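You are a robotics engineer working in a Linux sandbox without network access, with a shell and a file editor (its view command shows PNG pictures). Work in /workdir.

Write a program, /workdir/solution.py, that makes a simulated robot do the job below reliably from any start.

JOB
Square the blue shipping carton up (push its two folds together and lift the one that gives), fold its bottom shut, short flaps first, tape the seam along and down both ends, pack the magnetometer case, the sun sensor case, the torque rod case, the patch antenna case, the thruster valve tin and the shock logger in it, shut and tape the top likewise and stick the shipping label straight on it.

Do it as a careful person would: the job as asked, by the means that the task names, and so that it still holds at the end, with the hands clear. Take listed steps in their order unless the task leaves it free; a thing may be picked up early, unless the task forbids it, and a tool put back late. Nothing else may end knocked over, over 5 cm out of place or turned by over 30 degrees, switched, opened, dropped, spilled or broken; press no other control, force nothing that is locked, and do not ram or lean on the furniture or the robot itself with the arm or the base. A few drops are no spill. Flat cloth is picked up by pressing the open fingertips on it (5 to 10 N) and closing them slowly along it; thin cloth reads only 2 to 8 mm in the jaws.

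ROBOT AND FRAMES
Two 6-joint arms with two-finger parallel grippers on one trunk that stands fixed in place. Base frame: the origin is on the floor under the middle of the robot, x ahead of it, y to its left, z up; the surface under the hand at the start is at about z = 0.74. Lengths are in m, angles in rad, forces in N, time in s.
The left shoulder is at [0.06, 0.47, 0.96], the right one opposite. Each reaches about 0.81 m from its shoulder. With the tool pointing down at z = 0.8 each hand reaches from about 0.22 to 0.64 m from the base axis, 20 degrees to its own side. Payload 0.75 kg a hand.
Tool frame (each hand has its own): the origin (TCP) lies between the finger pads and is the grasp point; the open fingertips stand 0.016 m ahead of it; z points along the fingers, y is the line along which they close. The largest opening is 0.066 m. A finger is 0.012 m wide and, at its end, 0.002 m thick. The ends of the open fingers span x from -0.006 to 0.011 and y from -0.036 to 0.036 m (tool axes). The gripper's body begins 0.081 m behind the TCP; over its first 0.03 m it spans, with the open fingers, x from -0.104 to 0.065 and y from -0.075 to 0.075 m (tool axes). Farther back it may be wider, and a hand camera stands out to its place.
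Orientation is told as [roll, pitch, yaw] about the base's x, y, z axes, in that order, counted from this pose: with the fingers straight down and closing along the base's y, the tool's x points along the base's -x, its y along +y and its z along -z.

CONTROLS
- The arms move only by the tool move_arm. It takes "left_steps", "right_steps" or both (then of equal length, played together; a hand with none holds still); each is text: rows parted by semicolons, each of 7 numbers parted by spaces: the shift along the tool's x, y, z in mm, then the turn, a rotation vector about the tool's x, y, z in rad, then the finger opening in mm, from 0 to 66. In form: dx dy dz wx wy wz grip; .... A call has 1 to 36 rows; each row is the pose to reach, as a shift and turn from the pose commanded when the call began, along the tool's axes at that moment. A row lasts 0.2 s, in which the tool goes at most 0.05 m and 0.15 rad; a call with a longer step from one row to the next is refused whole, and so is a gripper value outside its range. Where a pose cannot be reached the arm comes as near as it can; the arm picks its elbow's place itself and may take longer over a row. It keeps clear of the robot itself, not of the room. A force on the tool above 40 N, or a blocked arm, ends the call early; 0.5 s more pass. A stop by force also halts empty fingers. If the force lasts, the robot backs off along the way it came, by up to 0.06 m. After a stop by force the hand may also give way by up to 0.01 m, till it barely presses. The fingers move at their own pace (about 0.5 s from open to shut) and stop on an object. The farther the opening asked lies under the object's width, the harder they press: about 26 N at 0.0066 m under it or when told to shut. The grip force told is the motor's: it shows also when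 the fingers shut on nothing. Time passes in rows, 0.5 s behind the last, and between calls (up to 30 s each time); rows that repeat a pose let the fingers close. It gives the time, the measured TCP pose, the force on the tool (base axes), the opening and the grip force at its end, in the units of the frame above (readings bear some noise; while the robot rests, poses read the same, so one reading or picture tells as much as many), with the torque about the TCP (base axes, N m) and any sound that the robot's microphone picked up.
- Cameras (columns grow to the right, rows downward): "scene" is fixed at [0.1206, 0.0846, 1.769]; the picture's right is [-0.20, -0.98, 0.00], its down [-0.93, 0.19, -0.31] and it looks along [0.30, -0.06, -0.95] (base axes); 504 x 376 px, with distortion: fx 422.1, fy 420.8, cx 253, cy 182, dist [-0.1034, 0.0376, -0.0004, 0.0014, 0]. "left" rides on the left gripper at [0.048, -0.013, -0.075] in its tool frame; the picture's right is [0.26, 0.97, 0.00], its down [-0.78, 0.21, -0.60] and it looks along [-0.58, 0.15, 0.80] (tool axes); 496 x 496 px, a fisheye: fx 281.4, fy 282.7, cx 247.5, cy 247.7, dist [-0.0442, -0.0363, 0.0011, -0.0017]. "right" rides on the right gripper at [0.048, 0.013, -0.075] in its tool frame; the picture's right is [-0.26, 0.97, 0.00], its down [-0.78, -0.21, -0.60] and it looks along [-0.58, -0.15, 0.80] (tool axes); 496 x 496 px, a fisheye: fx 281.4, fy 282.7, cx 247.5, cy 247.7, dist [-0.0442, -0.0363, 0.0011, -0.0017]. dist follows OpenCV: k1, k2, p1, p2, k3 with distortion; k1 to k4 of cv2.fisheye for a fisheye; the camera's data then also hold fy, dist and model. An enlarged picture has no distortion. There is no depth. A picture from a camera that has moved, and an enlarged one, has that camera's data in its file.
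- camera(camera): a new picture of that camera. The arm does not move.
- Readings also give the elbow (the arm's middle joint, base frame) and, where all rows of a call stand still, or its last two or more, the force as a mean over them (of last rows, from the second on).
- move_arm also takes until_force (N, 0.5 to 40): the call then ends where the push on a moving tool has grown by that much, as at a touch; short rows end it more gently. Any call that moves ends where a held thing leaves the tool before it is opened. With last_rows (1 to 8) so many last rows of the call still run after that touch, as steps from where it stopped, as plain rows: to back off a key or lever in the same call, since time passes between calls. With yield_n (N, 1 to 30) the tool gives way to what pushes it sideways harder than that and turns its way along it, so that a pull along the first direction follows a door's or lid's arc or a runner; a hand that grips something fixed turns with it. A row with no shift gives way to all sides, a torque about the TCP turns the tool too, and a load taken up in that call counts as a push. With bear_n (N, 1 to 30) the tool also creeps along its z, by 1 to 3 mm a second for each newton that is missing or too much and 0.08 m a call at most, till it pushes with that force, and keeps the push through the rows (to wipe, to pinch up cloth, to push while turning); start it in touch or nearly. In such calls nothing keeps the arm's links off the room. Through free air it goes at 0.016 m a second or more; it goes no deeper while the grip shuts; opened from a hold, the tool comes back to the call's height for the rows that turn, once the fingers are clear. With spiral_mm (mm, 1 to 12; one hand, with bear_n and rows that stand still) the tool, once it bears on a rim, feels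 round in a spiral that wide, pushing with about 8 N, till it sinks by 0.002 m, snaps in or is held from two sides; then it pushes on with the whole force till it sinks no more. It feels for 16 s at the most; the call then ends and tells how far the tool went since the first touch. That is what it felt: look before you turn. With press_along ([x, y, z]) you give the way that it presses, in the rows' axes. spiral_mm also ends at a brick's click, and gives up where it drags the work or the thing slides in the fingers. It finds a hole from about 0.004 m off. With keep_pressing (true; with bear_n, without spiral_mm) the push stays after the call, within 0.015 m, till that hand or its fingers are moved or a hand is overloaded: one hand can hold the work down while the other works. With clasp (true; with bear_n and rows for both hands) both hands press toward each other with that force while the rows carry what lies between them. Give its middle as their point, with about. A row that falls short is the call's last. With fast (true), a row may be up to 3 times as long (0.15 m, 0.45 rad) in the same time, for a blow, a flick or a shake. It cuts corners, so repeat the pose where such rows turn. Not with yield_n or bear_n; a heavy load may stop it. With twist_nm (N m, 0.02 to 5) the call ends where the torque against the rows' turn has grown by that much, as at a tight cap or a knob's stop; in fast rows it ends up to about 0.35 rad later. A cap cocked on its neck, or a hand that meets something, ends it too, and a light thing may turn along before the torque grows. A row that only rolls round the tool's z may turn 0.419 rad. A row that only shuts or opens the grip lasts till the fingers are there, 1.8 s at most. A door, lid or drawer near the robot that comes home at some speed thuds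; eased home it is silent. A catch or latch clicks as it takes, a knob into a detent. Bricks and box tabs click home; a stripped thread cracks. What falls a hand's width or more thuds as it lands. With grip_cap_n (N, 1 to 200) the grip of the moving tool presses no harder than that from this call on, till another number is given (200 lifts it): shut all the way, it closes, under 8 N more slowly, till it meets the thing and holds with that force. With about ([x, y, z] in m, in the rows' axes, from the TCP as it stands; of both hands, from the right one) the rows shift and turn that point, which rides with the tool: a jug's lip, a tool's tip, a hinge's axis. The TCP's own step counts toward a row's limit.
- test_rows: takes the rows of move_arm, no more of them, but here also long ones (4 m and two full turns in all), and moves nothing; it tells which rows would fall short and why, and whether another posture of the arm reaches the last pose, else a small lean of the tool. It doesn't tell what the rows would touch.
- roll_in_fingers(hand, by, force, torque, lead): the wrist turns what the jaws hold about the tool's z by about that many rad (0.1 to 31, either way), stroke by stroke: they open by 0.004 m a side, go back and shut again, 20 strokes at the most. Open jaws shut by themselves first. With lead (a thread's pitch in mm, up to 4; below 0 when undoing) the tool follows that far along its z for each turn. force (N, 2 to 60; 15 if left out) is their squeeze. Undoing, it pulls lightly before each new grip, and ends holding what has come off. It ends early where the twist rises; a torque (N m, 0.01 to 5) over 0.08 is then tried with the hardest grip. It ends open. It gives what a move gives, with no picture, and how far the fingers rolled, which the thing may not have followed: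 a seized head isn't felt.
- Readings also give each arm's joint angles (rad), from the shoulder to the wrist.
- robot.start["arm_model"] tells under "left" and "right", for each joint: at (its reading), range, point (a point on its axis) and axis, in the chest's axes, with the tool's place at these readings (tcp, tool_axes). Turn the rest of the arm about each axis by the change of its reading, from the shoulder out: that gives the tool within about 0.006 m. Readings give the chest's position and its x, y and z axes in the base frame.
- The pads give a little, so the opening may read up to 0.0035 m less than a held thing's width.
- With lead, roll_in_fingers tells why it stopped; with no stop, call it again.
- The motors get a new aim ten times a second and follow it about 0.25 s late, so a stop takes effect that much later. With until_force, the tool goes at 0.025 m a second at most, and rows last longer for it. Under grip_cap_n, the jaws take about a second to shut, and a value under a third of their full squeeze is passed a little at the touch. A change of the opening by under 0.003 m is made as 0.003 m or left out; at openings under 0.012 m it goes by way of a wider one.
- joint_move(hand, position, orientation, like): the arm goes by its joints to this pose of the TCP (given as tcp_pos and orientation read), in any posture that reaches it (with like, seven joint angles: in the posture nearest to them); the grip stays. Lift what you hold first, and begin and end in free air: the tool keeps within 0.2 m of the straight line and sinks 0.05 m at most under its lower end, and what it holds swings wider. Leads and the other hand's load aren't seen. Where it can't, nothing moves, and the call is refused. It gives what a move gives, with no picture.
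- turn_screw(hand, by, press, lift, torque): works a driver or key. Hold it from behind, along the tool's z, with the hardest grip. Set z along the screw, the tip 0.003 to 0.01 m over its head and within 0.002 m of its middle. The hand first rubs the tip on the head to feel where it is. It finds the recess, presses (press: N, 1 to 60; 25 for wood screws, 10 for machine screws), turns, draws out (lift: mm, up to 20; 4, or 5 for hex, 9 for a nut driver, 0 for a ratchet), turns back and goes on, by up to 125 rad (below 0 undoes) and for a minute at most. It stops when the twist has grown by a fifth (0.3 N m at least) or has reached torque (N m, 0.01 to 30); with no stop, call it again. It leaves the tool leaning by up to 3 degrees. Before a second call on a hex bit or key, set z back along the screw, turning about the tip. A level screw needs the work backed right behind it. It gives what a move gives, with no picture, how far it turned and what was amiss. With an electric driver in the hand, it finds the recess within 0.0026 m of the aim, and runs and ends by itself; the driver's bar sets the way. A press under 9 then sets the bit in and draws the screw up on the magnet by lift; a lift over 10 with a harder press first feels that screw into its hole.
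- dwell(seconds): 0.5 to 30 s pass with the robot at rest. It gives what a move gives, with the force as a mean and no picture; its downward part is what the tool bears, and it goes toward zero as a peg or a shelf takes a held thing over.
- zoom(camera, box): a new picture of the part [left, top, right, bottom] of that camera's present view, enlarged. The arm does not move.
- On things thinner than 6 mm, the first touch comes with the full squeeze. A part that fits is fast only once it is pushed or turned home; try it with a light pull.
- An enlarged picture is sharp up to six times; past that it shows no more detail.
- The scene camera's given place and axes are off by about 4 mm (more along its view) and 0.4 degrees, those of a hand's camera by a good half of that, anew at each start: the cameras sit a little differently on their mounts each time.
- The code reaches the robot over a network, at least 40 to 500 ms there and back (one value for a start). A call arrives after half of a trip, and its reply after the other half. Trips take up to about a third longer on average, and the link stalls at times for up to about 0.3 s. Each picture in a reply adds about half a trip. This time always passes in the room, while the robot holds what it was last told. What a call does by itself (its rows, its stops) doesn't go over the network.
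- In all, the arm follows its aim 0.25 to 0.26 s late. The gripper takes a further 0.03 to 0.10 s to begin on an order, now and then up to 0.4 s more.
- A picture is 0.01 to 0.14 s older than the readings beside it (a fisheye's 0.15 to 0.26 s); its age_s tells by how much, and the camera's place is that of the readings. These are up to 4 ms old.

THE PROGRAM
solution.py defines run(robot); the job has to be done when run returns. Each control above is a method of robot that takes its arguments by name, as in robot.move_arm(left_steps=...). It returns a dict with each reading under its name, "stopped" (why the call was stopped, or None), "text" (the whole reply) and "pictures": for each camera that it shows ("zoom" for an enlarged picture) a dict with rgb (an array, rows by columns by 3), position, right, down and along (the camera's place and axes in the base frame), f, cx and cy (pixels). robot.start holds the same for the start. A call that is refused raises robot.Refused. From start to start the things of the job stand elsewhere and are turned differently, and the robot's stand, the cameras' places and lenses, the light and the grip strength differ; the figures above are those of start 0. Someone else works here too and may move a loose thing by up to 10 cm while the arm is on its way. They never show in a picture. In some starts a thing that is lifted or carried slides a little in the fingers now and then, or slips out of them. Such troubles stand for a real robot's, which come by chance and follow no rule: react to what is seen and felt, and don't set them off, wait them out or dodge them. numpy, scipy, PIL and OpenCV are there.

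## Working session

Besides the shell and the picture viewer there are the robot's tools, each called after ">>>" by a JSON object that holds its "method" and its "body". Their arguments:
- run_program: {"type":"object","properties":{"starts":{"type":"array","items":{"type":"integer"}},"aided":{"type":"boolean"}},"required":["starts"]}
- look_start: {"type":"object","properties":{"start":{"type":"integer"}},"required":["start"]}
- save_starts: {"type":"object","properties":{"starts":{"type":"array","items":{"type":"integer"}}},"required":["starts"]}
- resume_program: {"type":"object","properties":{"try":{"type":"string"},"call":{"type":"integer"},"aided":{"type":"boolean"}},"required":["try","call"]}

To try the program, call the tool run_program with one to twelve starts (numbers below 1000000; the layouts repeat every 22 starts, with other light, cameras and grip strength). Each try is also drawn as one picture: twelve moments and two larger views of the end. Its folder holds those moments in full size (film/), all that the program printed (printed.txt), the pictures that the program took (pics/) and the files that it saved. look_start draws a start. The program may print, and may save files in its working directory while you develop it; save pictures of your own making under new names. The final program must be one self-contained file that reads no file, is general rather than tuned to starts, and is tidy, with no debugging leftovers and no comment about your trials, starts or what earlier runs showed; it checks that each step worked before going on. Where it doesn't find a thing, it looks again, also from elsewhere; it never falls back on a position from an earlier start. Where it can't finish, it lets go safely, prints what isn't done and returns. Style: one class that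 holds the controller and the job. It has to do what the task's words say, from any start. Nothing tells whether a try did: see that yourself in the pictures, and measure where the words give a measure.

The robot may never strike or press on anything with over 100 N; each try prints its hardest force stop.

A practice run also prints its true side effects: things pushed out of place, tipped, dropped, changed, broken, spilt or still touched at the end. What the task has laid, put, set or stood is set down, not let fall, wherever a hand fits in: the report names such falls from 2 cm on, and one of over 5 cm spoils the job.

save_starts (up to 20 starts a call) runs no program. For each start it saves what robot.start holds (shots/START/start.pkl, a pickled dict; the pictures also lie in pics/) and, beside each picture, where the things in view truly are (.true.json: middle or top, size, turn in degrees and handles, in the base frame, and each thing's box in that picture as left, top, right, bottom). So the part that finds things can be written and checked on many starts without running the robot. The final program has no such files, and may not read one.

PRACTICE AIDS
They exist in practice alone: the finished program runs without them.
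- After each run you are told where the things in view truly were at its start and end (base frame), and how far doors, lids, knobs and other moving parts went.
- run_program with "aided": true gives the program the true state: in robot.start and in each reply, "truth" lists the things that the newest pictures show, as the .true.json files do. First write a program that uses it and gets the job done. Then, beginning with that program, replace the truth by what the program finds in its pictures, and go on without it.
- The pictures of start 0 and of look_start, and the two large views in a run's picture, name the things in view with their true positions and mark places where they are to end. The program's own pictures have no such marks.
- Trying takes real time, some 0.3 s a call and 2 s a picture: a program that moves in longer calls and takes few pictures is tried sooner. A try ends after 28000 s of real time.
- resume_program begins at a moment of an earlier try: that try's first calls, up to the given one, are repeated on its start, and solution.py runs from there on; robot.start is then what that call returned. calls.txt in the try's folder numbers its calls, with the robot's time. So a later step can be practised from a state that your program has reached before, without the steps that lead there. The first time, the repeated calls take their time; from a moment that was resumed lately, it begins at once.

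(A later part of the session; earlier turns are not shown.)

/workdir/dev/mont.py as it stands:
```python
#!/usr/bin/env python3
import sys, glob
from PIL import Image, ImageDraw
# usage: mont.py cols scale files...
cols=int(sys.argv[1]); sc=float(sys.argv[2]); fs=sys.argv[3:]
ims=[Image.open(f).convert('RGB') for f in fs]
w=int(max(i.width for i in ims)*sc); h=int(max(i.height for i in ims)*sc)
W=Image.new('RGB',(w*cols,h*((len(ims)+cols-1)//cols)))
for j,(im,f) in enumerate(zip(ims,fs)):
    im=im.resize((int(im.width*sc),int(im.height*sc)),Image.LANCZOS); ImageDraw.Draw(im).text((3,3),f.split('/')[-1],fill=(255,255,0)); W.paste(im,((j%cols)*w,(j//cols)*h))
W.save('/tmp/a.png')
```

```bash
cd /workdir; awk '/checkpoint s3/{p=1} p' runs/144_start161/log.txt | grep -v "fit mag\|fit sun\|fit torque\|fit patch\|fit thruster\|fit shock\|fit tape" | cut -c1-190 | head -60; echo; awk '/checkpoint s14/{p=1} p' runs/144_start158/log.txt | cut -c1-190 | head -50
```

```text
checkpoint s3 call 89
== 4 stand it bottom up
  easiest hold the carton T {'l': (0.89, [-0.8, 0.2, 2.2, -2.7, 0.3, -0.3])}
  easiest hold the carton T {'r': (0.97, [0.2, 0.9, 1.1, -2.0, -1.4, 0.5])}
  [97] fit carton left 0.80 [ 0.465 -0.031  0.829] 125.1 [89. -1. -1.  0.  0.] [ 0.7 -0.   0.4 -1.3 -4.1  2. ]
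  [99] fit carton right 0.95 [ 0.466 -0.03   0.829] 125.1 [89. -1. -1.  0. -1.] [-1.7 -0.1 -0.2  4.6 -2.5  0.9]
[100] t=212 mv | l [0.389 0.08  0.864] e[1 0 1] F[-3  3  1] g60.0 | r [ 0.541 -0.142  0.864] e[0 0 1] F[2 1 2] g60.0
[101] t=213 mv | l [0.392 0.074 0.86 ] e[ 0 -1  1] F[-3  3  2] g60.0 | r [ 0.539 -0.136  0.858] e[-1  0  0] F[-8 -4  1] g60.0
[103] t=219 mv | l [0.456 0.137 0.859] e[0 0 1] F[-5  2  1] g60.0 | r [ 0.455 -0.121  0.858] e[ 0  0 -1] F[ 5  0 -3] g60.0
[104] t=220 mv | l [0.456 0.137 0.859] e[1 0 1] F[-5  2  1] g60.0 | r [ 0.455 -0.121  0.858] e[ 0 -1 -1] F[ 5  2 -3] g60.0
[106] t=223 mv | l [0.455 0.165 0.879] e[-1  0 -1] F[ 5 -3 -2] g60.0 | r [ 0.443 -0.148  0.874] e[-1  1  0] F[ 5  3 -3] g60.0
  [109] fit carton scene 0.99 [0.446 0.007 0.828] 94.0 [86.  0. -0.  0.  0.] 
  easiest hold the carton T {'l': (0.98, [-0.3, 0.4, 1.9, -1.3, 0.9, -1.0])}
  easiest hold the carton T {'r': (0.97, [0.3, 0.5, 1.7, -1.9, -1.0, 1.1])}
  [117] fit carton left 0.80 [0.447 0.006 0.829] 93.9 [86. -1. -0.  0.  1.] [ 0.7 -0.   0.4 -1.3 -4.1  2. ]
  [119] fit carton right 0.97 [0.447 0.006 0.828] 93.8 [85. -1. -0.  0.  0.] [-1.6 -0.  -0.2  4.4 -2.4  1.1]
[120] t=254 mv | l [0.439 0.141 0.864] e[2 0 1] F[-4  1  2] g60.0 | r [ 0.457 -0.129  0.865] e[1 0 1] F[-5 -3  2] g60.0
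[121] t=255 mv | l [0.439 0.134 0.86 ] e[1 0 1] F[-5  3  3] g60.0 | r [ 0.457 -0.122  0.86 ] e[2 0 1] F[-5 -2  1] g60.0
[123] t=258 mv | l [0.447 0.136 0.86 ] e[0 0 1] F[-5  2  1] g60.0 | r [ 0.447 -0.122  0.858] e[ 1 -1  0] F[ 5  0 -3] g60.0
[124] t=260 mv | l [0.447 0.136 0.859] e[1 0 1] F[-5  2  2] g60.0 | r [ 0.446 -0.122  0.858] e[ 0 -1  0] F[ 3  0 -2] g60.0
[126] t=262 mv | l [0.446 0.165 0.879] e[-1  0  0] F[ 5 -2 -4] g60.0 | r [ 0.446 -0.151  0.878] e[0 0 0] F[ 5  2 -3] g60.0
  [129] fit carton scene 0.96 [0.446 0.008 0.828] 93.8 [86.  0. -0.  0.  1.] 
  easiest hold the carton T {'l': (0.98, [-0.3, 0.4, 1.9, -1.3, 0.9, -1.0])}
  easiest hold the carton T {'r': (0.97, [0.3, 0.5, 1.7, -1.9, -1.0, 1.1])}
  [135] fit carton left 0.78 [0.447 0.007 0.828] 93.7 [86. -1. -0.  0.  1.] [ 0.6 -0.   0.4 -1.3 -4.1  2. ]
  [137] fit carton right 1.00 [0.446 0.007 0.828] 93.6 [86. -1. -0. -0.  0.] [-1.6 -0.  -0.2  4.4 -2.4  1.2]
[138] t=293 mv | l [0.439 0.142 0.864] e[2 1 1] F[-4  2  2] g60.0 | r [ 0.456 -0.128  0.865] e[1 0 1] F[-4 -2  2] g60.0
[139] t=294 mv | l [0.439 0.135 0.86 ] e[1 0 1] F[-4  3  1] g60.0 | r [ 0.455 -0.121  0.86 ] e[1 1 2] F[-4 -3  2] g60.0
[141] t=298 mv | l [0.446 0.137 0.86 ] e[0 0 1] F[-5  1  1] g60.0 | r [ 0.446 -0.121  0.858] e[ 0  0 -1] F[ 6  2 -2] g60.0
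[142] t=299 mv | l [0.447 0.136 0.859] e[1 0 1] F[-6  3  0] g60.0 | r [ 0.446 -0.121  0.856] e[ 0 -1 -2] F[ 3  0 -2] g60.0
[144] t=302 mv | l [0.445 0.165 0.878] e[-2  0 -2] F[ 4 -2 -3] g60.0 | r [ 0.445 -0.15   0.876] e[0 0 0] F[ 6  3 -3] g60.0
  [147] fit carton scene 0.97 [0.446 0.008 0.828] 93.8 [86.  0. -0.  0.  0.] 
  easiest hold the carton T {'l': (0.98, [-0.3, 0.4, 1.9, -1.3, 0.9, -1.0])}
  easiest hold the carton T {'r': (0.97, [0.3, 0.5, 1.7, -1.9, -1.0, 1.1])}
  [154] fit carton left 0.80 [0.446 0.007 0.828] 93.5 [86. -1. -0.  0.  0.] [ 0.6 -0.1  0.4 -1.3 -4.1  2. ]
  [156] fit carton right 1.03 [0.446 0.007 0.828] 93.5 [86. -1.  0. -0.  0.] [-1.5 -0.  -0.2  4.4 -2.4  1.3]
[157] t=332 mv | l [0.439 0.143 0.864] e[1 1 1] F[-4  2  2] g60.0 | r [ 0.456 -0.127  0.864] e[2 0 1] F[-5 -2  2] g60.0
[158] t=333 mv | l [0.44  0.137 0.859] e[2 1 1] F[-4  2  2] g60.0 | r [ 0.456 -0.12   0.86 ] e[2 1 2] F[-4 -2  2] g60.0
[160] t=337 mv | l [0.447 0.137 0.859] e[1 0 1] F[-5  1  1] g60.0 | r [ 0.447 -0.121  0.858] e[ 1 -1 -1] F[ 6  2 -2] g60.0
[161] t=338 mv | l [0.447 0.137 0.859] e[1 0 1] F[-5  2  1] g60.0 | r [ 0.446 -0.121  0.858] e[0 0 0] F[ 1  0 -1] g60.0
[163] t=341 mv | l [0.446 0.166 0.878] e[-2  1 -1] F[ 6 -2 -3] g60.0 | r [ 0.444 -0.15   0.876] e[-1  0 -2] F[ 3  2 -3] g60.0
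  [166] fit carton scene 0.97 [0.446 0.008 0.828] 93.7 [86.  0.  0.  0.  0.] 
  easiest hold the carton T {'l': (0.98, [-0.3, 0.4, 1.9, -1.3, 0.9, -1.0])}
  easiest hold the carton T {'r': (0.97, [0.3, 0.5, 1.7, -1.9, -1.0, 1.1])}
  [172] fit carton left 0.83 [0.446 0.007 0.828] 93.6 [86. -1. -0.  0.  0.] [ 0.6 -0.1  0.4 -1.3 -4.1  2. ]
  [174] fit carton right 1.00 [0.446 0.007 0.828] 93.5 [86. -1. -0. -0.  0.] [-1.6 -0.1 -0.2  4.3 -2.4  1.3]
[175] t=372 mv | l [0.439 0.142 0.864] e[1 0 1] F[-4  3  2] g60.0 | r [ 0.455 -0.128  0.864] e[1 0 1] F[-5 -2  2] g60.0
[176] t=373 mv | l [0.439 0.135 0.86 ] e[1 0 1] F[-4  2  1] g60.0 | r [ 0.456 -0.121  0.86 ] e[2 0 1] F[-5 -2  2] g60.0
[178] t=377 mv | l [0.447 0.136 0.86 ] e[1 0 1] F[-5  1  2] g60.0 | r [ 0.446 -0.121  0.858] e[ 1 -1  0] F[ 6  1 -3] g60.0
[179] t=378 mv | l [0.447 0.136 0.86 ] e[1 0 2] F[-5  2  2] g60.0 | r [ 0.446 -0.121  0.858] e[ 0 -1  1] F[0 0 1] g60.0
[181] t=381 mv | l [0.445 0.165 0.878] e[-2  0 -1] F[ 5 -2 -3] g60.0 | r [ 0.445 -0.149  0.877] e[-1  1 -1] F[ 4  2 -3] g60.0
  [184] fit carton scene 0.99 [0.446 0.008 0.827] 93.6 [86.  0. -0.  0.  0.] 
  easiest hold the carton T {'l': (0.98, [-0.3, 0.4, 1.9, -1.3, 0.9, -1.0])}
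  easiest hold the carton T {'r': (0.97, [0.3, 0.5, 1.7, -1.9, -1.0, 1.1])}
  [190] fit carton left 0.76 [0.446 0.007 0.828] 93.3 [86. -1. -0.  0.  1.] [ 0.6 -0.1  0.4 -1.3 -4.1  2. ]
  [192] fit carton right 1.00 [0.446 0.007 0.827] 93.3 [86. -1. -0. -0.  0.] [-1.5 -0.1 -0.2  4.3 -2.4  1.4]
[193] t=411 mv | l [0.439 0.142 0.864] e[1 0 1] F[-4  3  2] g60.0 | r [ 0.454 -0.127  0.864] e[1 1 1] F[-5 -2  2] g60.0
[194] t=412 mv | l [0.439 0.136 0.86 ] e[1 0 1] F[-4  3  1] g60.0 | r [ 0.454 -0.121  0.86 ] e[1 0 2] F[-5 -3  1] g60.0
[196] t=416 mv | l [0.446 0.136 0.86 ] e[1 0 2] F[-5  1  2] g60.0 | r [ 0.446 -0.121  0.858] e[ 1  0 -1] F[ 6  1 -3] g60.0
[197] t=417 mv | l [0.446 0.136 0.858] e[1 0 0] F[-4  2  1] g60.0 | r [ 0.446 -0.121  0.858] e[0 0 0] F[1 0 0] g60.0

checkpoint s14 call 520
== 15 put the tape gun back
      <522 thud>
[522] t=1307 STOP stopped in row 19 (right hand): the held thing left the tool; the commanded pose is now the measured | l [0.148 0.61  1.042] e[-2 -1 -1] F[0 0 2] g40.0 | r [ 0.478 -0.388  
Mishap: the tape gun slipped out of the right hand.
[526] t=1312 mv | l [0.148 0.61  1.042] e[0 0 0] F[0 0 0] g40.0 | r [ 0.483 -0.389  1.031] e[ 1 -1  0] F[-9 -2 -4] g40.0
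  easiest reach the tape gun T {'r': (0.67, [0.3, 0.2, 2.0, -0.0, 0.9, -2.7])}
  [529] fit tape scene 0.46 [ 0.542 -0.259  0.768] -57.6  
  [530] fit tape scene 0.25 [ 0.591 -0.309  0.768] 142.0  
  [531] fit tape scene 0.18 [ 0.562 -0.271  0.784] 140.1  
  [532] fit tape scene 0.18 [ 0.5   -0.248  0.789] 106.1  
  [534] fit tape scene 0.44 [ 0.542 -0.259  0.768] -57.7  
  [535] fit tape scene 0.22 [ 0.59  -0.31   0.768] 140.2  
  [536] fit tape scene 0.18 [ 0.562 -0.271  0.784] 139.9  
  [537] fit tape scene 0.18 [ 0.5   -0.248  0.789] 106.2  
  [542] fit tape right 0.21 [ 0.577 -0.318  0.789] 167.9  [ 0.7 -0.1  0.  -1.3 -1.  -4.5]
  [544] fit tape right 0.17 [ 0.534 -0.308  0.768] 67.8  [ 0.7 -0.1  0.  -1.3 -1.  -4.5]
  [546] fit tape right 0.12 [ 0.583 -0.337  0.784] -20.7  [ 0.7 -0.   0.  -1.3 -0.9 -4.5]
  [548] fit tape right 0.20 [ 0.58  -0.309  0.768] 112.1  [ 0.7 -0.   0.  -1.4 -1.  -4.5]
  [553] fit tape right 0.32 [ 0.553 -0.245  0.768] -73.6  [ 0.7  0.   0.1 -1.3 -0.9 -4.5]
  [555] fit tape right 0.19 [ 0.499 -0.212  0.784] 115.2  [ 0.7 -0.1  0.  -1.3 -1.  -4.5]
  [557] fit tape right 0.23 [ 0.541 -0.249  0.789] -88.7  [ 0.7 -0.   0.1 -1.3 -1.  -4.5]
  [559] fit tape right 0.14 [ 0.547 -0.247  0.768] -90.5  [ 0.7 -0.1  0.  -1.3 -1.  -4.5]
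  [567] fit tape right 0.10 [ 0.454 -0.316  0.789] 176.6  [ 0.7 -0.1 -0.  -1.3 -1.1 -4.5]
  [569] fit tape right 0.08 [ 0.467 -0.355  0.768] 16.7  [ 0.7 -0.1 -0.  -1.3 -1.  -4.5]
  [574] fit tape right 0.22 [ 0.584 -0.31   0.768] 133.7  [ 0.7  0.1  0.1 -1.4 -0.9 -4.5]
  [576] fit tape right 0.14 [ 0.591 -0.317  0.789] 160.7  [ 0.7 -0.1  0.  -1.3 -1.  -4.5]
  [578] fit tape right 0.19 [ 0.587 -0.309  0.768] 165.8  [ 0.7 -0.   0.1 -1.3 -1.  -4.5]
  [580] fit tape right 0.18 [ 0.651 -0.365  0.784] 157.3  [ 0.7 -0.1  0.  -1.3 -1.  -4.5]
  [585] fit tape right 0.08 [ 0.438 -0.32   0.789] -147.0  [ 0.7 -0.   0.1 -1.3 -0.9 -4.5]
  [587] fit tape right 0.08 [ 0.448 -0.332  0.784] -141.3  [ 0.7 -0.   0.1 -1.3 -0.9 -4.5]
  [589] fit tape right 0.18 [ 0.466 -0.229  0.768] -82.5  [ 0.7 -0.   0.  -1.3 -1.  -4.5]
  [591] fit tape right 0.06 [ 0.437 -0.338  0.768] -132.3  [ 0.7 -0.1  0.  -1.3 -1.  -4.5]
  [596] fit tape right 0.24 [ 0.667 -0.337  0.768] -164.2  [ 0.7 -0.1  0.  -1.3 -1.  -4.5]
  [598] fit tape right 0.30 [ 0.551 -0.258  0.768] -59.8  [ 0.7  0.   0.1 -1.4 -1.  -4.5]
  [600] fit tape right 0.09 [ 0.651 -0.334  0.789] -160.8  [ 0.7 -0.1 -0.  -1.3 -1.  -4.5]
  [602] fit tape right 0.17 [ 0.666 -0.309  0.784] -173.2  [ 0.7 -0.1 -0.  -1.3 -1.  -4.5]
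  [610] fit tape right 0.07 [ 0.645 -0.423  0.768] 77.4  [ 0.7 -0.1 -0.  -1.3 -1.  -4.5]
  [612] fit tape right 0.14 [ 0.61  -0.423  0.768] 42.5  [ 0.7 -0.1  0.  -1.3 -1.  -4.5]
  [614] fit tape right 0.08 [ 0.624 -0.434  0.789] 85.2  [ 0.7 -0.1 -0.  -1.3 -1.  -4.5]
  [616] fit tape right 0.12 [ 0.623 -0.423  0.784] 92.6  [ 0.7 -0.1 -0.  -1.3 -1.  -4.5]
  [624] fit tape scene 0.03 [ 0.376 -0.108  0.784] 154.1  
  [625] fit tape scene 0.00 [ 0.342 -0.106  0.789] 152.0  
  [626] fit tape scene 0.43 [ 0.542 -0.259  0.768] -57.5  
  [627] fit tape scene 0.12 [ 0.495 -0.195  0.784] 140.1  
Mishap: the tape gun is nowhere to be seen.
  [629] fit tape scene 0.46 [ 0.542 -0.259  0.768] -57.7  
  [630] fit tape scene 0.28 [ 0.592 -0.308  0.768] 142.9  
  [631] fit tape scene 0.18 [ 0.562 -0.271  0.784] 140.1  
  [632] fit tape scene 0.17 [ 0.5   -0.248  0.789] 106.1  
```

```bash
cd /workdir/src; cat 65_tape.py
```

```text
    # ------------------------------------------------------------ taping

    def see_held(self, name, hand, camera, spread):
        """Measure how a thing sits in a hand, from which it may be off by a spread in the hand's axes."""
        T, before = self.at(hand), (self.state.copy(), self.doubt.copy())
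        self.expect(name, T @ inverse(self.holds[name]))
        R, lever = T[:3, :3], self.where(name)[:3, 3] - backed(T, TIP)[:3, 3]
        effect = np.block([[R, np.cross(R.T, lever).T], [np.zeros((3, 3)), R]]) * spread
        self.doubt[PART[name], PART[name]] = effect @ effect.T
        self.held[hand] = []
        seen = self.see(name, camera, 0.012) or self.see(name, camera, 0.04)
        self.hold(hand, name, inverse(self.where(name)) @ self.at(hand))
        self.state, self.doubt = before
        return seen

    def slant(self):
        """By how many degrees the gun dips in a hand that points straight down."""
        return math.degrees(math.atan2(self.holds[GUN][0, 2], -self.holds[GUN][2, 2]))

    def on_nose(self, G, degrees):
        """The hand's pose with the gun in it tipped onto its nose, which draws back so as to take up no more room."""
        G = G @ pose((-0.057 * math.sin(rad(degrees)), 0, 0))
        return turned(G, G[:3, 1] * rad(degrees), apply(G, NOSE)) @ self.holds[GUN]

    def tipping(self, G):
        """The hand's poses while the gun, loose between the pads, turns from lying flat to how it is held."""
        def poses(first):
            last = min(self.slant(), STEEP)
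            return [backed(self.on_nose(G, degrees), TIP) for degrees in np.linspace(first, last, 7)]

        return [backed(pose(pads[:3, 3], hand[:3, :3]), -TIP) for pads, hand in zip(poses(0), poses(self.slant()))]

    def raising(self, G):
        """The hand's poses from there on until the gun hangs over its place: steeply, or it would slip round."""
        poses = [self.on_nose(G, degrees) for degrees in np.minimum(self.slant() + np.linspace(0, 16, 4), STEEP)]
        return poses + [shifted(poses[-1], UP * 0.03 - G[:3, 0] * 0.01)]

    def gun_spot(self, G):
        """The gun's pose, turned a little if the wrist's stop is in the way there, and joint angles over its handle."""
        def path(G):
            T = self.tipping(G)[0]
            return {RIGHT: [backed(T, 0.09), T, self.raising(G)[-1]]}

        choices = [turned(G, UP * rad(turn), (G @ GUN_GRASP)[:3, 3]) for turn in (0, 4, -4, 8, -8, 12, -12, 16, -16)]
        G, q = self.easiest("reach the tape gun", choices, path, GUN, "table", opening=0.04, most=0.4, laden=False)
        return G, q[RIGHT]

    def swing(self, goal):
        """Take the hand to a pose, turning the hanging gun round in free air near the right shoulder."""
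        start = self.aim(RIGHT)
        first, last = [azimuth(T[:3, 1]) + SQUARE for T in (start, goal)]

        def path(choice):
            place, pitch, way = choice
            hands = [upright(place, yaw) @ pitched(pitch) @ pose(R=GUN_HOLD[:3, :3])
                     for yaw in first + np.linspace(0, way * (way * (last - first) % (2 * math.pi)), 7)]
            near, far = [shifted(blend(end, T, 0.3), UP * 0.5 * (place[2] - end[2, 3]))
                         for end, T in ((start, hands[0]), (goal, hands[-1]))]
            return [near, *hands, far, goal]

        places = (0.38, -0.47, 1.01), (0.33, -0.5, 1.01), (0.4, -0.56, 1.01), (0.36, -0.45, 1.1)
        gap, best = self.room(RIGHT), (0, None)
        for choice in itertools.product(places, (72, 62), (1, -1)):
            ease = rehearse(RIGHT, [start, *path(choice)], gap, self.posture(RIGHT), best[0])[0]
            best = (ease * 1.05, choice) if ease > best[0] else best
        if best[0]:
            self.move({RIGHT: path(best[1])}, 0.1)
        else:
            self.travel(RIGHT, goal, near=self.posture(RIGHT), speed=0.1)

    def topple_gun(self):
        """Tip the gun, which a fall has left standing on its roll, over with the fingertips pressed on its top."""
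        G = self.where(GUN)
        back, top = unit(G[:3, 2] * (1, 1, 0)), apply(G, ROLL) + UP * 0.053

        def path(choice):
            turn, tilt, sign = choice
            out = rot(UP * rad(turn)) @ unit((top - SHOULDER[RIGHT]) * (1, 1, 0))
            stations = (-0.012, 0.06), (-0.012, 0.012), (-0.012, 0), (-0.072, -0.012), (-0.06, 0.06)
            return {RIGHT: [pointing(top + back * by + UP * up, out, tilt, x=out * sign) for by, up in stations]}

        choices = [(turn, tilt, sign) for tilt in (0, 20, 40) for turn in (0, 40, -40) for sign in (-1, 1)]
        choice, q = self.easiest("lay the tape gun flat", choices, path, GUN, opening=0, most=0.6)
        self.travel(RIGHT, q[RIGHT], 0)
        _, above, first, last, away = path(choice)[RIGHT]
        self.move({RIGHT: [above, *[self.pressing(RIGHT, H, -UP * 4) for H in (first, last)], away]}, 0.03)
        self.expect(GUN, shifted(G, -back * 0.07))
        self.fallen.add(GUN)
        self.park(RIGHT)
        self.check_place(GUN)
        if abs(self.where(GUN)[2, 2]) < 0.5:
            raise Failed("the tape gun doesn't lie flat")

    def grasp_handle(self, T, hold):
        """Shut the right hand on the gun's handle at a pose; hold is how the gun is going to sit in it."""
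        self.move({RIGHT: T}, 0.06)
        self.set_grip({RIGHT: 0})
        if abs(self.gap(RIGHT) - 0.022) > 0.004:
            raise Failed("the tape gun's handle isn't between the fingers")
        self.hold(RIGHT, GUN, hold)

    def bear_gun(self):
        """Make up for the gun's weight from now on."""
        self.load[RIGHT] = 0.3, apply(inverse(self.holds[GUN]), (0.02, -0.005, -0.005))

    def fetch_gun(self):
        """Lay the gun in its place, right side up: hung by the end of its handle, it can be laid to either side."""
        def path(choice):
            G, (sign, tilt, roll) = self.where(GUN), choice
            end, nose = apply(G, HANDLE_END), unit(G[:3, 0] * (1, 1, 0))
            out = (end - SHOULDER[RIGHT]) * (1, 1, 0)
            top = end + UP * 0.27 + unit(out) * (np.clip(np.linalg.norm(out), 0.27, 0.42) - np.linalg.norm(out))
            low, half, high = [backed(pointing(p, nose, tilt * share, y=G[:3, 1] * sign) @ rolled(roll * share), -TIP)
                               for p, share in ((end, 1), (end + UP * 0.13 + nose * 0.04, 0.5), (top, 0))]
            return {RIGHT: [backed(low, 0.09), low, half, high]}

        def plan():
            choices = [(sign, tilt, roll) for roll in (0, 15, -15) for sign in (1, -1)
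                       for tilt in (0, 20, -15, 40, -30)]
            chosen[:] = self.easiest("take the tape gun up", choices, path, GUN, "table", opening=0.044, most=0.5)
            return {RIGHT: (chosen[1][RIGHT], 0.044)}

        if abs(self.where(GUN)[2, 2]) < 0.5:
            self.topple_gun()
        chosen = []
        self.approach(GUN, plan)
        _, low, *up = path(chosen[0])[RIGHT]
        self.grasp_handle(low, backed(pointing(HANDLE_END, vec(1, 0, 0), DANGLING, y=(0, chosen[0][0], 0)), -TIP))
        self.move({RIGHT: up}, 0.05)
        self.bear_gun()
        self.put_gun_back()

    def take_gun(self):
        """Take the gun by its handle and tip it onto its nose, so that it hangs from the hand at a slant."""
        self.check_place(GUN)
        if self.gun_place is not None and self.has_moved(GUN, self.gun_place, 0.12) or self.where(GUN)[2, 2] < 0.5:
            self.fetch_gun()
        self.holds[GUN] = GUN_HOLD
        self.approach(GUN, lambda: {RIGHT: (self.gun_spot(self.where(GUN))[1], 0.04)})
        self.gun_place = self.where(GUN) if self.gun_place is None else self.gun_place
        G = self.gun_spot(self.where(GUN))[0]
        self.grasp_handle(self.tipping(G)[0], GUN_HOLD)
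        self.set_grip({RIGHT: 0}, grip_cap_n=10)
        self.move({RIGHT: self.tipping(G)}, 0.05, rest=2)
        self.set_grip({RIGHT: 0}, grip_cap_n=200)
        self.move({RIGHT: self.raising(G)[:-1]}, 0.05)
        self.bear_gun()
        self.move({RIGHT: self.raising(G)[-1]}, 0.05)
        self.see_gun()
        self.swing(self.stroke(self.where(CARTON))[0])

    def see_gun(self):
        """Measure how the gun sits in the hand, in which it may have slid or turned."""
        return self.see_held(GUN, RIGHT, RIGHT, vec(0.005, 0.001, 0.005, 0.03, 0.1, 0.03))

    def lift_gun(self):
        """Take the gun from wherever it is at the carton to where the stroke begins."""
        T = self.where(CARTON)
        along, across, height = apply(inverse(T) @ self.at(RIGHT) @ inverse(self.holds[GUN]), ROLLER)
        if abs(across) < 0.05:
            self.roll((along, max(height - TOP, 0.04), along * 200), (-0.165, 0.045, -10), speed=0.06)

    def return_gun(self):
        """See to it that the gun lies where it was first taken from, also after a fall."""
        def astray():
            return GUN in self.fallen or np.greater(apart(self.gun_place, self.where(GUN)), (0.04, rad(25))).any()

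        if self.holding[RIGHT]:
            self.put_gun_back()
        if astray():
            self.check_place(GUN)
            self.fetch_gun()
        if astray():
            raise Failed("the tape gun isn't in its place")

    def put_gun_back(self):
        """Set the held gun on its nose at its place, let it turn in the fingers till it lies flat, and let go."""
        G = self.gun_spot(self.gun_place)[0]
        self.swing(self.raising(G)[-1])
        self.see_gun()
        self.move({RIGHT: self.raising(G)[-2::-1]}, 0.04)
        if self.slant() < STEEP:
            self.set_grip({RIGHT: 0}, grip_cap_n=10)
        self.load[RIGHT] = NO_LOAD
        self.move({RIGHT: self.tipping(G)[::-1]}, 0.05, rest=2)
        self.let_go(RIGHT, 0.04)
        self.move({RIGHT: backed(self.aim(RIGHT), 0.09)})
        self.expect(GUN, G)
        self.holds[GUN] = GUN_HOLD
        self.park(RIGHT)
        self.check_place(GUN)

    def rolling(self, T, *points):
        """The hand's poses for the gun's roller to be at points (along the seam, over the top, lean of the gun)."""
        guns = [facing((along, 0, TOP + height), (0, 1, 0), x=(-math.sin(rad(lean)), 0, -math.cos(rad(lean))))
                for along, height, lean in points]
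        return [T @ gun @ pose(-ROLLER) @ self.holds[GUN] for gun in guns]

    def stroke(self, T):
        """The outline of the whole taping stroke, for planning."""
        return self.rolling(T, (-0.165, 0.03, -15), (-0.152, -0.045, -48), (-0.135, 0.012, -48), (-0.11, 0.03, -5),
                            (0, 0.012, 5), (0.126, 0.012, 28), (0.155, 0, 68), (0.135, -0.055, 68), (0.16, 0.07, 40))

    def seam_search(self, T):
        """The choices, their paths and the opening with which the left hand may hold the carton beside its seam."""
        return ([(along, turn) for turn in (10, 30, 50) for along in (0, 0.04)],
                lambda choice: {LEFT: [shifted(self.straddle(T), UP * 0.04), self.beside_seam(T, choice)]}, 0.04)

    def ease_of_taping(self, T, most=0.9):
        """How easy it is to fold the long flaps, take the gun and tape, with the carton at a pose."""
        at_gun = placed(inverse(self.where(GUN) @ GUN_GRASP) @ T, self.hull())
        most = min(most, clearance(np.vstack([finger_balls(0.04), PALM]), at_gun) / 0.035)
        return self.ease_of(([0], lambda _: {RIGHT: self.stroke(T)}, 0.02), self.long_flap_search(LEFT, T),
                            self.seam_search(T), self.long_flap_search(RIGHT, T), most=most)

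    def roll(self, *points, speed=0.025):
        """Lead the gun's roller through points. Tells whether tape was heard to come off the roll."""
        def reachable(along, height, lean):
            leans = lean * np.linspace(1, 0.6, 11)
            poses = self.rolling(self.where(CARTON), *[(along, height, less) for less in leans])
            return next((T for T in poses if spare_reach(RIGHT, T) > 0.012), poses[-1])

        self.heard.clear()
        if not self.move({RIGHT: [reachable(*point) for point in points]}, speed, rest=1):
            raise Failed("the tape gun was stopped")
        return "rip" in self.heard

    def press_roller(self, point, inward):
        """Step the roller from a point in the air into the card, until it trails its aim or pries the fingers open.

        Gives the point that is then aimed at.
        """
        def trails(aim):
            self.roll(aim)
            G = inverse(self.where(CARTON)) @ self.at(RIGHT) @ inverse(self.holds[GUN])
            return vec((aim[:2] - (apply(G, ROLLER) - UP * TOP)[::2]) @ inward[:2], self.gap(RIGHT))

        self.roll(point, speed=0.04)
        self.see_gun()
        free = trails(point + inward * 0.006)
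        for depth in np.arange(0.02, 0.052, 0.003):
            if (trails(point + inward * depth) - free > (0.009, 0.0004)).any():
                return point + inward * depth
        raise Failed("the tape gun doesn't meet the carton")

    def tape_stretch(self, point, inward, firmer, onward):
        """Set the roller on and roll it onward, again and harder if no tape is heard. Gives the aim at the end."""
        for aim in self.press_roller(point, inward) + np.outer(firmer + vec(0, 0.003, 0.006, 0.009), inward):
            if self.roll(aim, aim + onward, speed=0.02):
                return aim + onward
        raise Failed("the tape doesn't stick")

    def tape_wall(self, side, first, last, leans):
        """Tape an end wall from one height to another. The squarer the gun stands, the less it pries the fingers."""
        def path(lean):
            return {RIGHT: self.rolling(self.where(CARTON), (side * 0.155, first, lean), (side * 0.135, -0.058, lean))}

        try:
            lean = self.easiest("", leans, path, CARTON, least=0.39, most=0.4)[0]
        except Failed:
            lean = leans[-1]
        return self.tape_stretch(vec(side * 0.155, first, lean), vec(-side, 0, 0), 0.004, vec(0, last - first, 0))

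    def hold_beside_seam(self):
        """Take the left hand off the seam, and hold the carton down with it beside that."""
        T = self.where(CARTON)
        choice, q = self.easiest("hold the carton", *self.seam_search(T)[:2], CARTON, opening=0.04)
        H = self.beside_seam(T, choice)
        if self.at(LEFT)[2, 3] > H[2, 3] + 0.04:
            self.travel(LEFT, q[LEFT])
        self.move({LEFT: [shifted(self.straddle(T), UP * 0.04), (shifted(H, UP * 0.04), 0.04)]}, 0.1)
        self.move({LEFT: self.pressing(LEFT, H, -UP * 11)}, 0.04)

    def roll_off_top(self, height):
        """Roll along the rest of the seam and round its left end."""
        self.roll((0.06, height, 12), (0.126, height + 0.002, 28), (0.138, height + 0.016, 35), (0.157, 0.028, 50))

    def tear_off(self):
        """Draw the gun away, which parts the tape, and clear the top. Tells whether all of the seam is seen taped.

        The left hand looks at what the right arm hides from the scene camera.
        """
        self.roll((0.16, 0.07, 40), speed=0.06)
        self.move({LEFT: shifted(self.at(LEFT), UP * 0.06 - self.where(CARTON)[:3, 1] * 0.04)})
        self.park(LEFT)
        self.roll((0.05, 0.05, 20), (-0.165, 0.045, -10), speed=0.08)
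        self.see_carton([90] * 4, (48, 90, 48, 90))
        seam = apply(self.where(CARTON), [(u, 0, TOP) for u in np.linspace(-0.11, 0.11, 12)])
        unseen = seam[self.looks_like(TAPE, seam) < 0.5]
        if len(unseen) and self.look_from_above(LEFT, unseen.mean(0), 0.16, (0.5, 0)):
            unseen = unseen[self.looks_like(TAPE, unseen, LEFT) < 0.5]
            self.park(LEFT)
        return not len(unseen)

    def lay_tape(self):
        """Roll the tape up the right end wall, along the seam and down the left end wall."""
        landing, down = vec(-0.108, 0.034, -5), vec(0, -1, 0)
        along = self.tape_wall(-1, -0.042, 0.002, (-60, -56, -52, -48))[0]
        self.roll((along, 0.004, -45), (along, 0.03, -35), (-0.108, 0.034, -12))
        height = self.tape_stretch(landing, down, 0.006, vec(0.078, 0, 5))[1]
        self.hold_beside_seam()
        self.roll_off_top(height)
        along, height, _ = self.tape_wall(1, -0.005, -0.048, (82, 78, 74, 70, 66))
        self.roll((along, height, 60), (0.155, height, 50))
        for firmer in (0.007, 0.01, None):
            if self.tear_off():
                return
            if firmer:
                self.hold_beside_seam()
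                aim = self.press_roller(landing, down) + down * firmer
                self.roll(aim)
                self.roll_off_top(aim[1])
        raise Failed("the tape has a gap")
```

```bash
cd /workdir; ls runs/144_start158/f05[23]* runs/144_start158/f0598*; python3 dev/mont.py 4 1 runs/144_start158/f0529_tape.png runs/144_start158/f0530_tape.png runs/144_start158/f0553_tape.png runs/144_start158/f0598_tape.png
```

```text
runs/144_start158/f0529_tape.png
runs/144_start158/f0530_tape.png
runs/144_start158/f0531_tape.png
runs/144_start158/f0532_tape.png
runs/144_start158/f0534_tape.png
runs/144_start158/f0535_tape.png
runs/144_start158/f0536_tape.png
runs/144_start158/f0537_tape.png
runs/144_start158/f0598_tape.png
```

View /tmp/a.png

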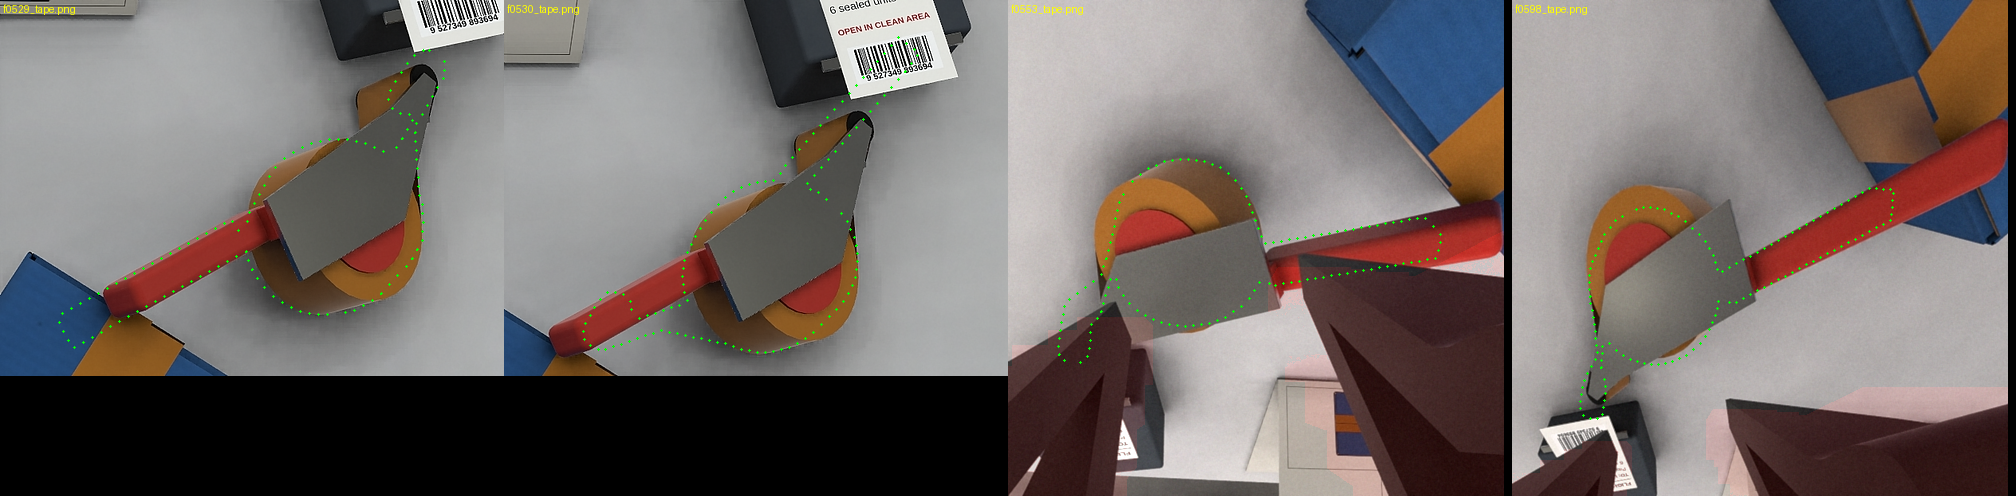

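```bash
cd /workdir/src; cat 40_seeing.py
```

```text
    # ------------------------------------------------------------ seeing

    def forget(self, key, spread=None, value=0):
        """Begin anew with one part of the estimate."""
        part = PART[key]
        self.state[part] = value
        self.doubt[part], self.doubt[:, part] = 0, 0
        self.doubt[part, part] = np.diag(np.square(SPREADS[key] if spread is None else spread))

    def expect(self, name, T, shift=0.03, turn=0.3):
        """Take a thing to lie at about this pose, unsure only of its place and its turn on the level."""
        self.base[name] = T
        self.forget(name, vec(shift, shift, 5 * EXACT, EXACT, EXACT, EXACT if name == TIN else turn))

    def where(self, name, state=None):
        """A thing's pose, as the estimate has it."""
        change, T = (self.state if state is None else state)[PART[name]], self.base[name]
        return shifted(turned(T, change[3:], T[:3, 3]), change[:3])

    def boxes(self, name, state=None, seen=False):
        """A thing's boxes, or those of them whose outline is looked for."""
        T = self.where(name, state)
        if name != CARTON:
            return placed(T, (OUTLINES if seen else SHAPES)[name])
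        shear, *upper = (self.state if state is None else state)[PART[FOLDS]]
        boxes = placed(T, carton_boxes(shear, upper, self.lower_flaps))
        boxes[:, 0, 2] += TABLE - corners(boxes)[..., 2].min() + T[2, 3] - self.base[name][2, 3]
        return boxes

    def touches_table(self, hand):
        """Correct the estimate by the hand's lower fingertip lying on the table, unless it is too far off for that."""
        T, points, axes = chain(hand, self.read_joints(hand) + self.offsets(hand))
        tip = min(apply(T, np.outer((-1, 1), (0, self.gap(hand) / 2 + 0.002, 0))), key=lambda p: p[2])
        if abs(TABLE - tip[2]) < 0.005:
            slope = np.zeros(len(self.state))
            slope[PART["zero", hand]] = slope[PART["play", hand]] = np.cross(axes, tip - points)[:, 2]
            gain = self.doubt @ slope / (slope @ self.doubt @ slope + 0.0003 ** 2)
            self.state += gain * (TABLE - tip[2])
            self.doubt -= np.outer(gain, slope @ self.doubt)

    def true_camera(self, view, state):
        """The pose that the camera of a view truly had, and how the estimate shifts and turns that."""
        camera, T, frame = view["camera"], view["told"], view["told"][:3, :3]
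        effect = np.zeros((6, len(state)))
        if camera != SCENE:
            q = view["joints"] + state[PART["zero", camera]] + state[PART["play", camera]]
            hand, points, axes = chain(camera, q)
            T = hand @ inverse(forward(camera, view["joints"])) @ T
            frame = T[:3, :3]
            by_joints = np.c_[np.cross(axes, T[:3, 3] - points), axes].T
            effect[:, PART["zero", camera]] = effect[:, PART["play", camera]] = by_joints
        effect[:, PART["mount", camera]] = np.kron(np.eye(2), frame)
        mount = state[PART["mount", camera]]
        return T @ pose(mount[:3], rot(mount[3:])), effect

    def view(self, camera, points=None, margin=0.03):
        """An enlarged picture that takes in these points, or all there is to see."""
        lens = self.lenses[camera]
        size = np.array(lens["rgb"].shape[1::-1])
        low, high = np.zeros(2), size - 1.0
        if camera != SCENE:
            self.call("dwell", seconds=0.5)
        if points is not None:
            T = camera_pose(lens) if camera == SCENE else self.at(camera) @ self.mounts[camera]
            p = apply(inverse(T), np.reshape(points, (-1, 3)))
            pixels = lens_pixels(lens, (p[:, None] + CORNERS * (margin, margin, 0)).reshape(-1, 3))
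            middle, half = (pixels.min(0) + pixels.max(0)) / 2, np.maximum(np.ptp(pixels, axis=0) / 2, size / 14)
            low, high = np.clip(middle - half, 0, size - 41), np.clip(middle + half, 40, size - 1)
        picture = self.call("zoom", camera=camera, box=[int(v) for v in (*low, *high)])["pictures"]["zoom"]
        view = dict(camera=camera, rgb=picture["rgb"], told=camera_pose(picture), f=picture["f"],
                    centre=vec(picture["cx"], picture["cy"]), joints=camera in HANDS and self.read_joints(camera))
        view["pose"] = self.true_camera(view, self.state)[0]
        body = {hand: arm_balls(hand, self.read_joints(hand) + self.offsets(hand), self.gap(hand), *self.held[hand])
                for hand in HANDS}
        if camera != SCENE:
            body[camera] = body[camera][:2 * len(FINGER)]
        balls = np.vstack(list(body.values()))
        cubes = np.concatenate([balls[:, None, :3], view["pose"][:3, :3].T * balls[:, 3, None, None]], axis=1)
        view["hidden"] = silhouette(view, cubes)
        return view

    def fit(self, name, view, reach, shown=0.35):
        """Lay a thing's outline, of which at least some share has to be shown, on a view.

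        Gives the share of it that fits, the estimate and that one's doubt.
        """
        free = np.r_[PART[name], PART[FOLDS]] if name == CARTON else np.r_[PART[name]]
        view, state, like = dict(view), self.state.copy(), likeness(name, view)
        if name in ITEMS or (name, view["camera"]) == (GUN, SCENE):
            before_it = self.boxes(CARTON)[slice(None) if view["camera"] == SCENE else UPPER_FLAPS]
            view["hidden"] = view["hidden"] | silhouette(view, grown(before_it, 0.003))
        known = np.linalg.inv(self.doubt)
        for reach in np.geomspace(max(reach, 0.004), 0.003, 3 + int(reach ** 0.5 * 25)):
            view["pose"], effect = self.true_camera(view, state)
            boxes = self.boxes(name, state, True)
            edge, share, normals = rim(view, boxes)
            if len(edge) < 12:
                return 0, self.state, self.doubt
            points = rim_points(boxes, edge, share)
            local = apply(inverse(view["pose"]), points)
            pixel = local[:, 2] / view["f"]
            miss, in_sight = find_edges(view, like, project(view, points), normals, np.maximum(reach / pixel, 3))
            found, miss = np.isfinite(miss), np.nan_to_num(miss) * pixel
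            across = np.c_[normals, -(normals * local[:, :2]).sum(1) / local[:, 2]] @ view["pose"][:3, :3].T
            slope = -np.c_[across, np.cross(points - view["pose"][:3, 3], across)] @ effect
            for i in free[np.diag(self.doubt)[free] > 2 * EXACT ** 2]:
                nudged = self.boxes(name, state + 1e-5 * (np.arange(len(state)) == i), True)
                slope[:, i] = ((rim_points(nudged, edge, share) - points) * across).sum(1) / 1e-5
            noise, step = np.hypot(0.0015, pixel) + (reach - 0.003) / 2, np.zeros(len(state))
            for _ in range(4):
                weight = found / noise ** 2 / (1 + ((miss - slope @ step) / np.maximum(reach / 3, pixel)) ** 2)
                sureness = known + slope.T * weight @ slope
                step = np.linalg.solve(sureness, slope.T @ (weight * miss) + known @ (self.state - state))
            state += step
        fits = found & (np.abs(miss - slope @ step) < 0.0015 + pixel)
        return fits.sum() / max(in_sight.sum(), shown * len(edge)), state, np.linalg.inv(sureness)

    def see(self, name, camera=SCENE, reach=0.03, shown=0.35):
        """Look at a thing that is about where it is taken to be. Tells whether it was seen there."""
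        view = self.view(camera, corners(self.boxes(name)), reach + 0.01)
        share, state, doubt = self.fit(name, view, reach, shown)
        if share >= ENOUGH:
            self.state, self.doubt = state, doubt
        return share >= ENOUGH

    def looks_like(self, name, points, camera=SCENE, margin=0.03):
        """How much each of some points looks like a thing, from 0 to 1, in a new picture."""
        view = self.view(camera, points, margin)
        return sample(likeness(name, view), project(view, points))

    def gaze(self, hand, point, distance, lean, roll):
        """Joint angles at which the hand's camera has a point ahead of the fingers; lean is outward and sideways."""
        out = unit((point - SHOULDER[hand]) * (1, 1, 0))
        along = unit(out * math.tan(lean[0]) + np.cross(UP, out) * math.tan(lean[1]) - UP)
        T = facing(point - along * distance, along, x=-rot(UP * roll) @ out)
        return solve(hand, T @ pose((-0.03, 0, 0)))

    def look_from_above(self, hand, point, distance, lean=(0.2, 0), roll=0.0):
        """Bring the hand's camera over a point, leaning outward as far as the reach needs. Tells whether it could."""
        gap = self.room(hand)
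        for further, more in itertools.product((0, 0.06, 0.12), (0, 0.2, 0.4, 0.6, -0.3)):
            q = self.gaze(hand, point, distance + further, (lean[0] + more, lean[1]), roll)
            if q is not None and gap(q) > 0.04:
                self.travel(hand, q)
                return True
        return False

    def scan(self, camera, area, side=0.55):
        """Views of an area of the table, given by two corners, tile by tile."""
        counts = np.ceil(np.ptp(area, axis=0) / side).astype(int)
        size = np.ptp(area, axis=0) / counts
        tiles = [area[0] + size * index + np.outer((0, 1), size) for index in np.ndindex(*counts)]
        return [(self.view(camera, corners(box((*tile.mean(0), TABLE + 0.04), (*size, 0.08))), 0.05), tile)
                for tile in tiles]

    def could_lie(self, name, point):
        """Tells whether a point is on the table and, for a thing to be packed, not in another or behind the board."""
        taken = clearance(vec(*point, 0.003)[None], self.surroundings(name, "clutter")) < 0
        return point[0] > self.edge and not (name in ITEMS and (taken or self.screens(BOARD, point)))

    def seek(self, name, scan):
        """Try the places in a scan that look most like a thing. Tells whether it is at one of them."""
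        before = self.state.copy(), self.doubt.copy(), self.base[name]
        turns = np.radians({CARTON: np.arange(-48, 49, 3), GUN: np.arange(0, 360, 4), LABEL: np.arange(-60, 61, 5),
                            BOARD: np.arange(-30, 31, 2), TIN: [0]}.get(name, np.arange(0, 180, 10)))
        self.loosen(name)
        camera, places = scan[0][0]["camera"], []
        for T in ways_to_lie(name) if name in self.fallen else [self.where(name)]:
            self.expect(name, T)
            for view, tile in scan:
                found = likely_places(view, likeness(name, view), self.boxes(name, seen=True), T[:3, 3], tile, turns)
                places += [(score, pose((x, y, T[2, 3]), rot(UP * turn) @ T[:3, :3])) for score, x, y, turn in found
                           if self.could_lie(name, vec(x, y, T[2, 3]))]
        for _, T in sorted(places, key=lambda place: -place[0])[:4]:
            self.expect(name, T, 0.015, 0.15)
            reach = 0.015 if camera in HANDS else 0.012 if name in (CARTON, GUN) else 0.008
            if self.see(name, camera, reach, shown=0.35 if name == CARTON else 0.8):
                self.fallen.discard(name)
                return True
        self.state, self.doubt, self.base[name] = before
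        return False

    def find(self, name, area, scan=None):
        """Search an area for a thing: with the scene camera, with the arms out of its way, and from the hands."""
        if self.seek(name, scan or self.scan(SCENE, area)):
            return
        free = [hand for hand in HANDS if not self.held[hand] and np.linalg.norm(self.lag(hand)) < 0.015]
        self.park(*free, *[hand for hand in HANDS if self.holding[hand] in ITEMS])
        if self.seek(name, self.scan(SCENE, area, 0.35)):
            return
        points = level_grid(np.maximum(area[0], (self.edge, -1)) + 0.04, area[1], 0.11, TABLE).reshape(-1, 3)
        for point in sorted(points, key=lambda point: math.dist(point[:2], np.mean(area, 0))):
            for hand in sorted(free, key=lambda hand: math.dist(SHOULDER[hand], point))[:1]:
                self.park(*[other for other in free if other != hand])
                nearer = point + unit((SHOULDER[hand] - point) * (1, 1, 0)) * 0.06
                if self.look_from_above(hand, nearer, 0.25) and self.seek(name, self.scan(hand, around(point, 0.07))):
                    return self.park(hand)
        self.park(*free)
        if not self.seek(name, self.scan(SCENE, WORKTOP)):
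            raise Failed(f"the {name} is nowhere to be seen")

    def screens(self, name, point):
        """Tells whether a thing is in the way of the scene camera's view of a point."""
        sight = beads((point, camera_pose(self.lenses[SCENE])[:3, 3], 0.015))
        return name in self.base and clearance(sight, self.boxes(name)) < 0

    def check_place(self, name, surely=False):
        """Make sure of where a thing is, which someone may have moved. Tells whether it is where it was.

        Unless it has to be sure, a thing behind the carton is left to be looked at by the hand that takes it.
        """
        T = self.where(name)
        self.loosen(name, 0.005, 0.05)
        excused = name in (*ITEMS, GUN) and not surely and self.screens(CARTON, T[:3, 3])
        if name in self.fallen or not (self.see(name, SCENE, 0.012) or excused):
            self.find(name, around(T[:3, 3], 0.15))
        return not self.has_moved(name, T)

    def expect_carton(self, T, folds, spread=STANDING):
        """Guess at the carton's pose and its folds' angles. Flaps that have never been folded stand quite straight."""
        straight = np.r_[False, np.abs(folds[1:]) < 15]
        self.expect(CARTON, T, 0.02, 0.1)
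        self.forget(FOLDS, np.where(straight, 0.02, spread), np.where(straight, 0, np.radians(folds)))

    def see_guesses(self, guesses, spread=STANDING):
        """Find the carton by the best of some guesses at its pose and at the angles of its shear and upper flaps."""
        fits = []
        for search in (0, 0.15, 0.3):
            view = self.view(SCENE, [T[:3, 3] for T, _ in guesses], max(0.24, search + 0.09))
            for T, folds in guesses:
                self.expect_carton(T, folds, spread)
                if search:
                    self.seek(CARTON, [(view, around(T[:3, 3], search))])
                fits.append((*self.fit(CARTON, view, 0.01 if search else 0.025), self.base[CARTON]))
                if fits[-1][0] > 0.78:
                    break
            share, self.state, self.doubt, self.base[CARTON] = max(fits, key=lambda fit: fit[0])
            if share > 0.7:
                return
        self.check_place(CARTON)

    def look_round(self):
        """Make sure of where the loose things lie."""
        names = [name for name in (*ITEMS, GUN) if name in self.base]
        view = self.view(SCENE, [self.where(name)[:3, 3] for name in names], 0.1)
        for name in names:
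            self.loosen(name, 0.003, 0.03)
            if self.fit(name, view, 0.008)[0] < ENOUGH:
                self.check_place(name)

    def loosen(self, name, shift=0.03, turn=0.3):
        """Allow that a thing has shifted and turned on the level."""
        T = self.where(name)
        self.expect(name, pose((*T[:2, 3], self.base[name][2, 3]), T[:3, :3]), shift, turn)

    def find_carton(self):
        """Find the flat carton and the board behind it. All else is not known yet, and counts as a low layer."""
        self.fixtures["clutter"] = box((0.7, 0, TABLE), (1, 2.4, 0.11))
        self.park(*sorted(HANDS, key=lambda hand: abs(self.at(hand)[1, 3]), reverse=True))
        whole = self.view(SCENE, corners(box((0.5, 0, TABLE), (0.75, 1, 0))))
        self.forget(FOLDS, [0.003] + [EXACT] * 4, (rad(2), 0, 0, 0, 0))
        self.expect(CARTON, facing((0.4, 0, TABLE), (-1, 0, 0), x=(0, 1, 0)))
        middle = np.array(((0.25, -0.35), (0.65, 0.2)))
        self.find(CARTON, middle, [(whole, middle)])
        behind = np.array(((0.55, -0.35), (0.9, 0.35)))
        self.expect(BOARD, pose((*behind.mean(0), TABLE + HEIGHTS[BOARD])))
        if not (self.seek(BOARD, [(whole, behind)]) or self.seek(BOARD, self.scan(SCENE, behind))):
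            del self.base[BOARD]

    def calibrate(self):
        """Learn where the joints' zero points truly are from each hand's views of the flat carton."""
        self.find_carton()
        for hand, side in SIDES:
            seen = 0
            for along, distance, lean, roll in ((0.05, 0.26, (0.3, 0), 0.9), (0.12, 0.17, (0.1, 0.5), -0.3),
                                                (0, 0.18, (0.7, 0), 0), (0.08, 0.2, (0.2, -0.5), 1.3)):
                point = apply(self.where(CARTON), (along * side, 0, 0))
                if self.look_from_above(hand, point, distance, (lean[0], lean[1] * side), roll * side):
                    seen += (self.see(CARTON, hand, 0.035)
                             or not self.check_place(CARTON) and self.see(CARTON, hand, 0.035))
            self.park(hand)
            if not seen:
                raise Failed(f"the {hand} hand's camera doesn't show the carton")

    def find_edge(self):
        """Find the table's near edge with the scene camera or, if an arm hides it from that, from a hand."""
        for camera, y in ((SCENE, 0), (LEFT, 0.35), (RIGHT, -0.38)):
            if camera == SCENE or self.look_from_above(camera, vec(0.3, y, TABLE), 0.25, (0, 0)):
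                view = self.view(camera, EDGE_STRIP[::20, ::20])
                edge = table_edge(dict(view, hidden=view["hidden"] | silhouette(view, self.boxes(CARTON))))
                self.park(*HANDS)
                if edge:
                    return edge
        raise Failed("the table's edge is nowhere to be seen")

    def survey(self):
        """Find all else that the job needs."""
        self.edge = self.find_edge()
        for names, area in ((ITEMS, ((0.22, -0.25), (0.74, 0.6))), ((GUN, LABEL), ((0.32, -0.68), (0.82, -0.2)))):
            scan = self.scan(SCENE, area)
            for name in names:
                self.expect(name, pose((*np.mean(area, 0), TABLE + HEIGHTS[name])))
                self.find(name, area, scan)
        self.fixtures["feeder"] = placed(self.where(LABEL), FEEDER)
        del self.fixtures["clutter"]

    def approach(self, name, plan):
        """Bring hands near a thing, as plan() gives their joint angles and openings, and see that it is still there."""
        for _ in range(4):
            goals = plan()
            for hand, (q, opening) in goals.items():
                self.travel(hand, q, opening)
            before = self.where(name)
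            self.loosen(name, 0.004, 0.03)
            seen = [self.see(name, hand, 0.01) for hand in goals]
            if (any(seen) or self.see(name, SCENE, 0.01)) and not self.has_moved(name, before):
                return
            self.park(*goals)
            self.check_place(name, surely=True)
        raise Failed(f"the {name} isn't where it was seen")

    def has_moved(self, name, before, by=0.014):
        return name in self.fallen or np.dot(apart(before, self.where(name)), (1, 0.05)) > by
```

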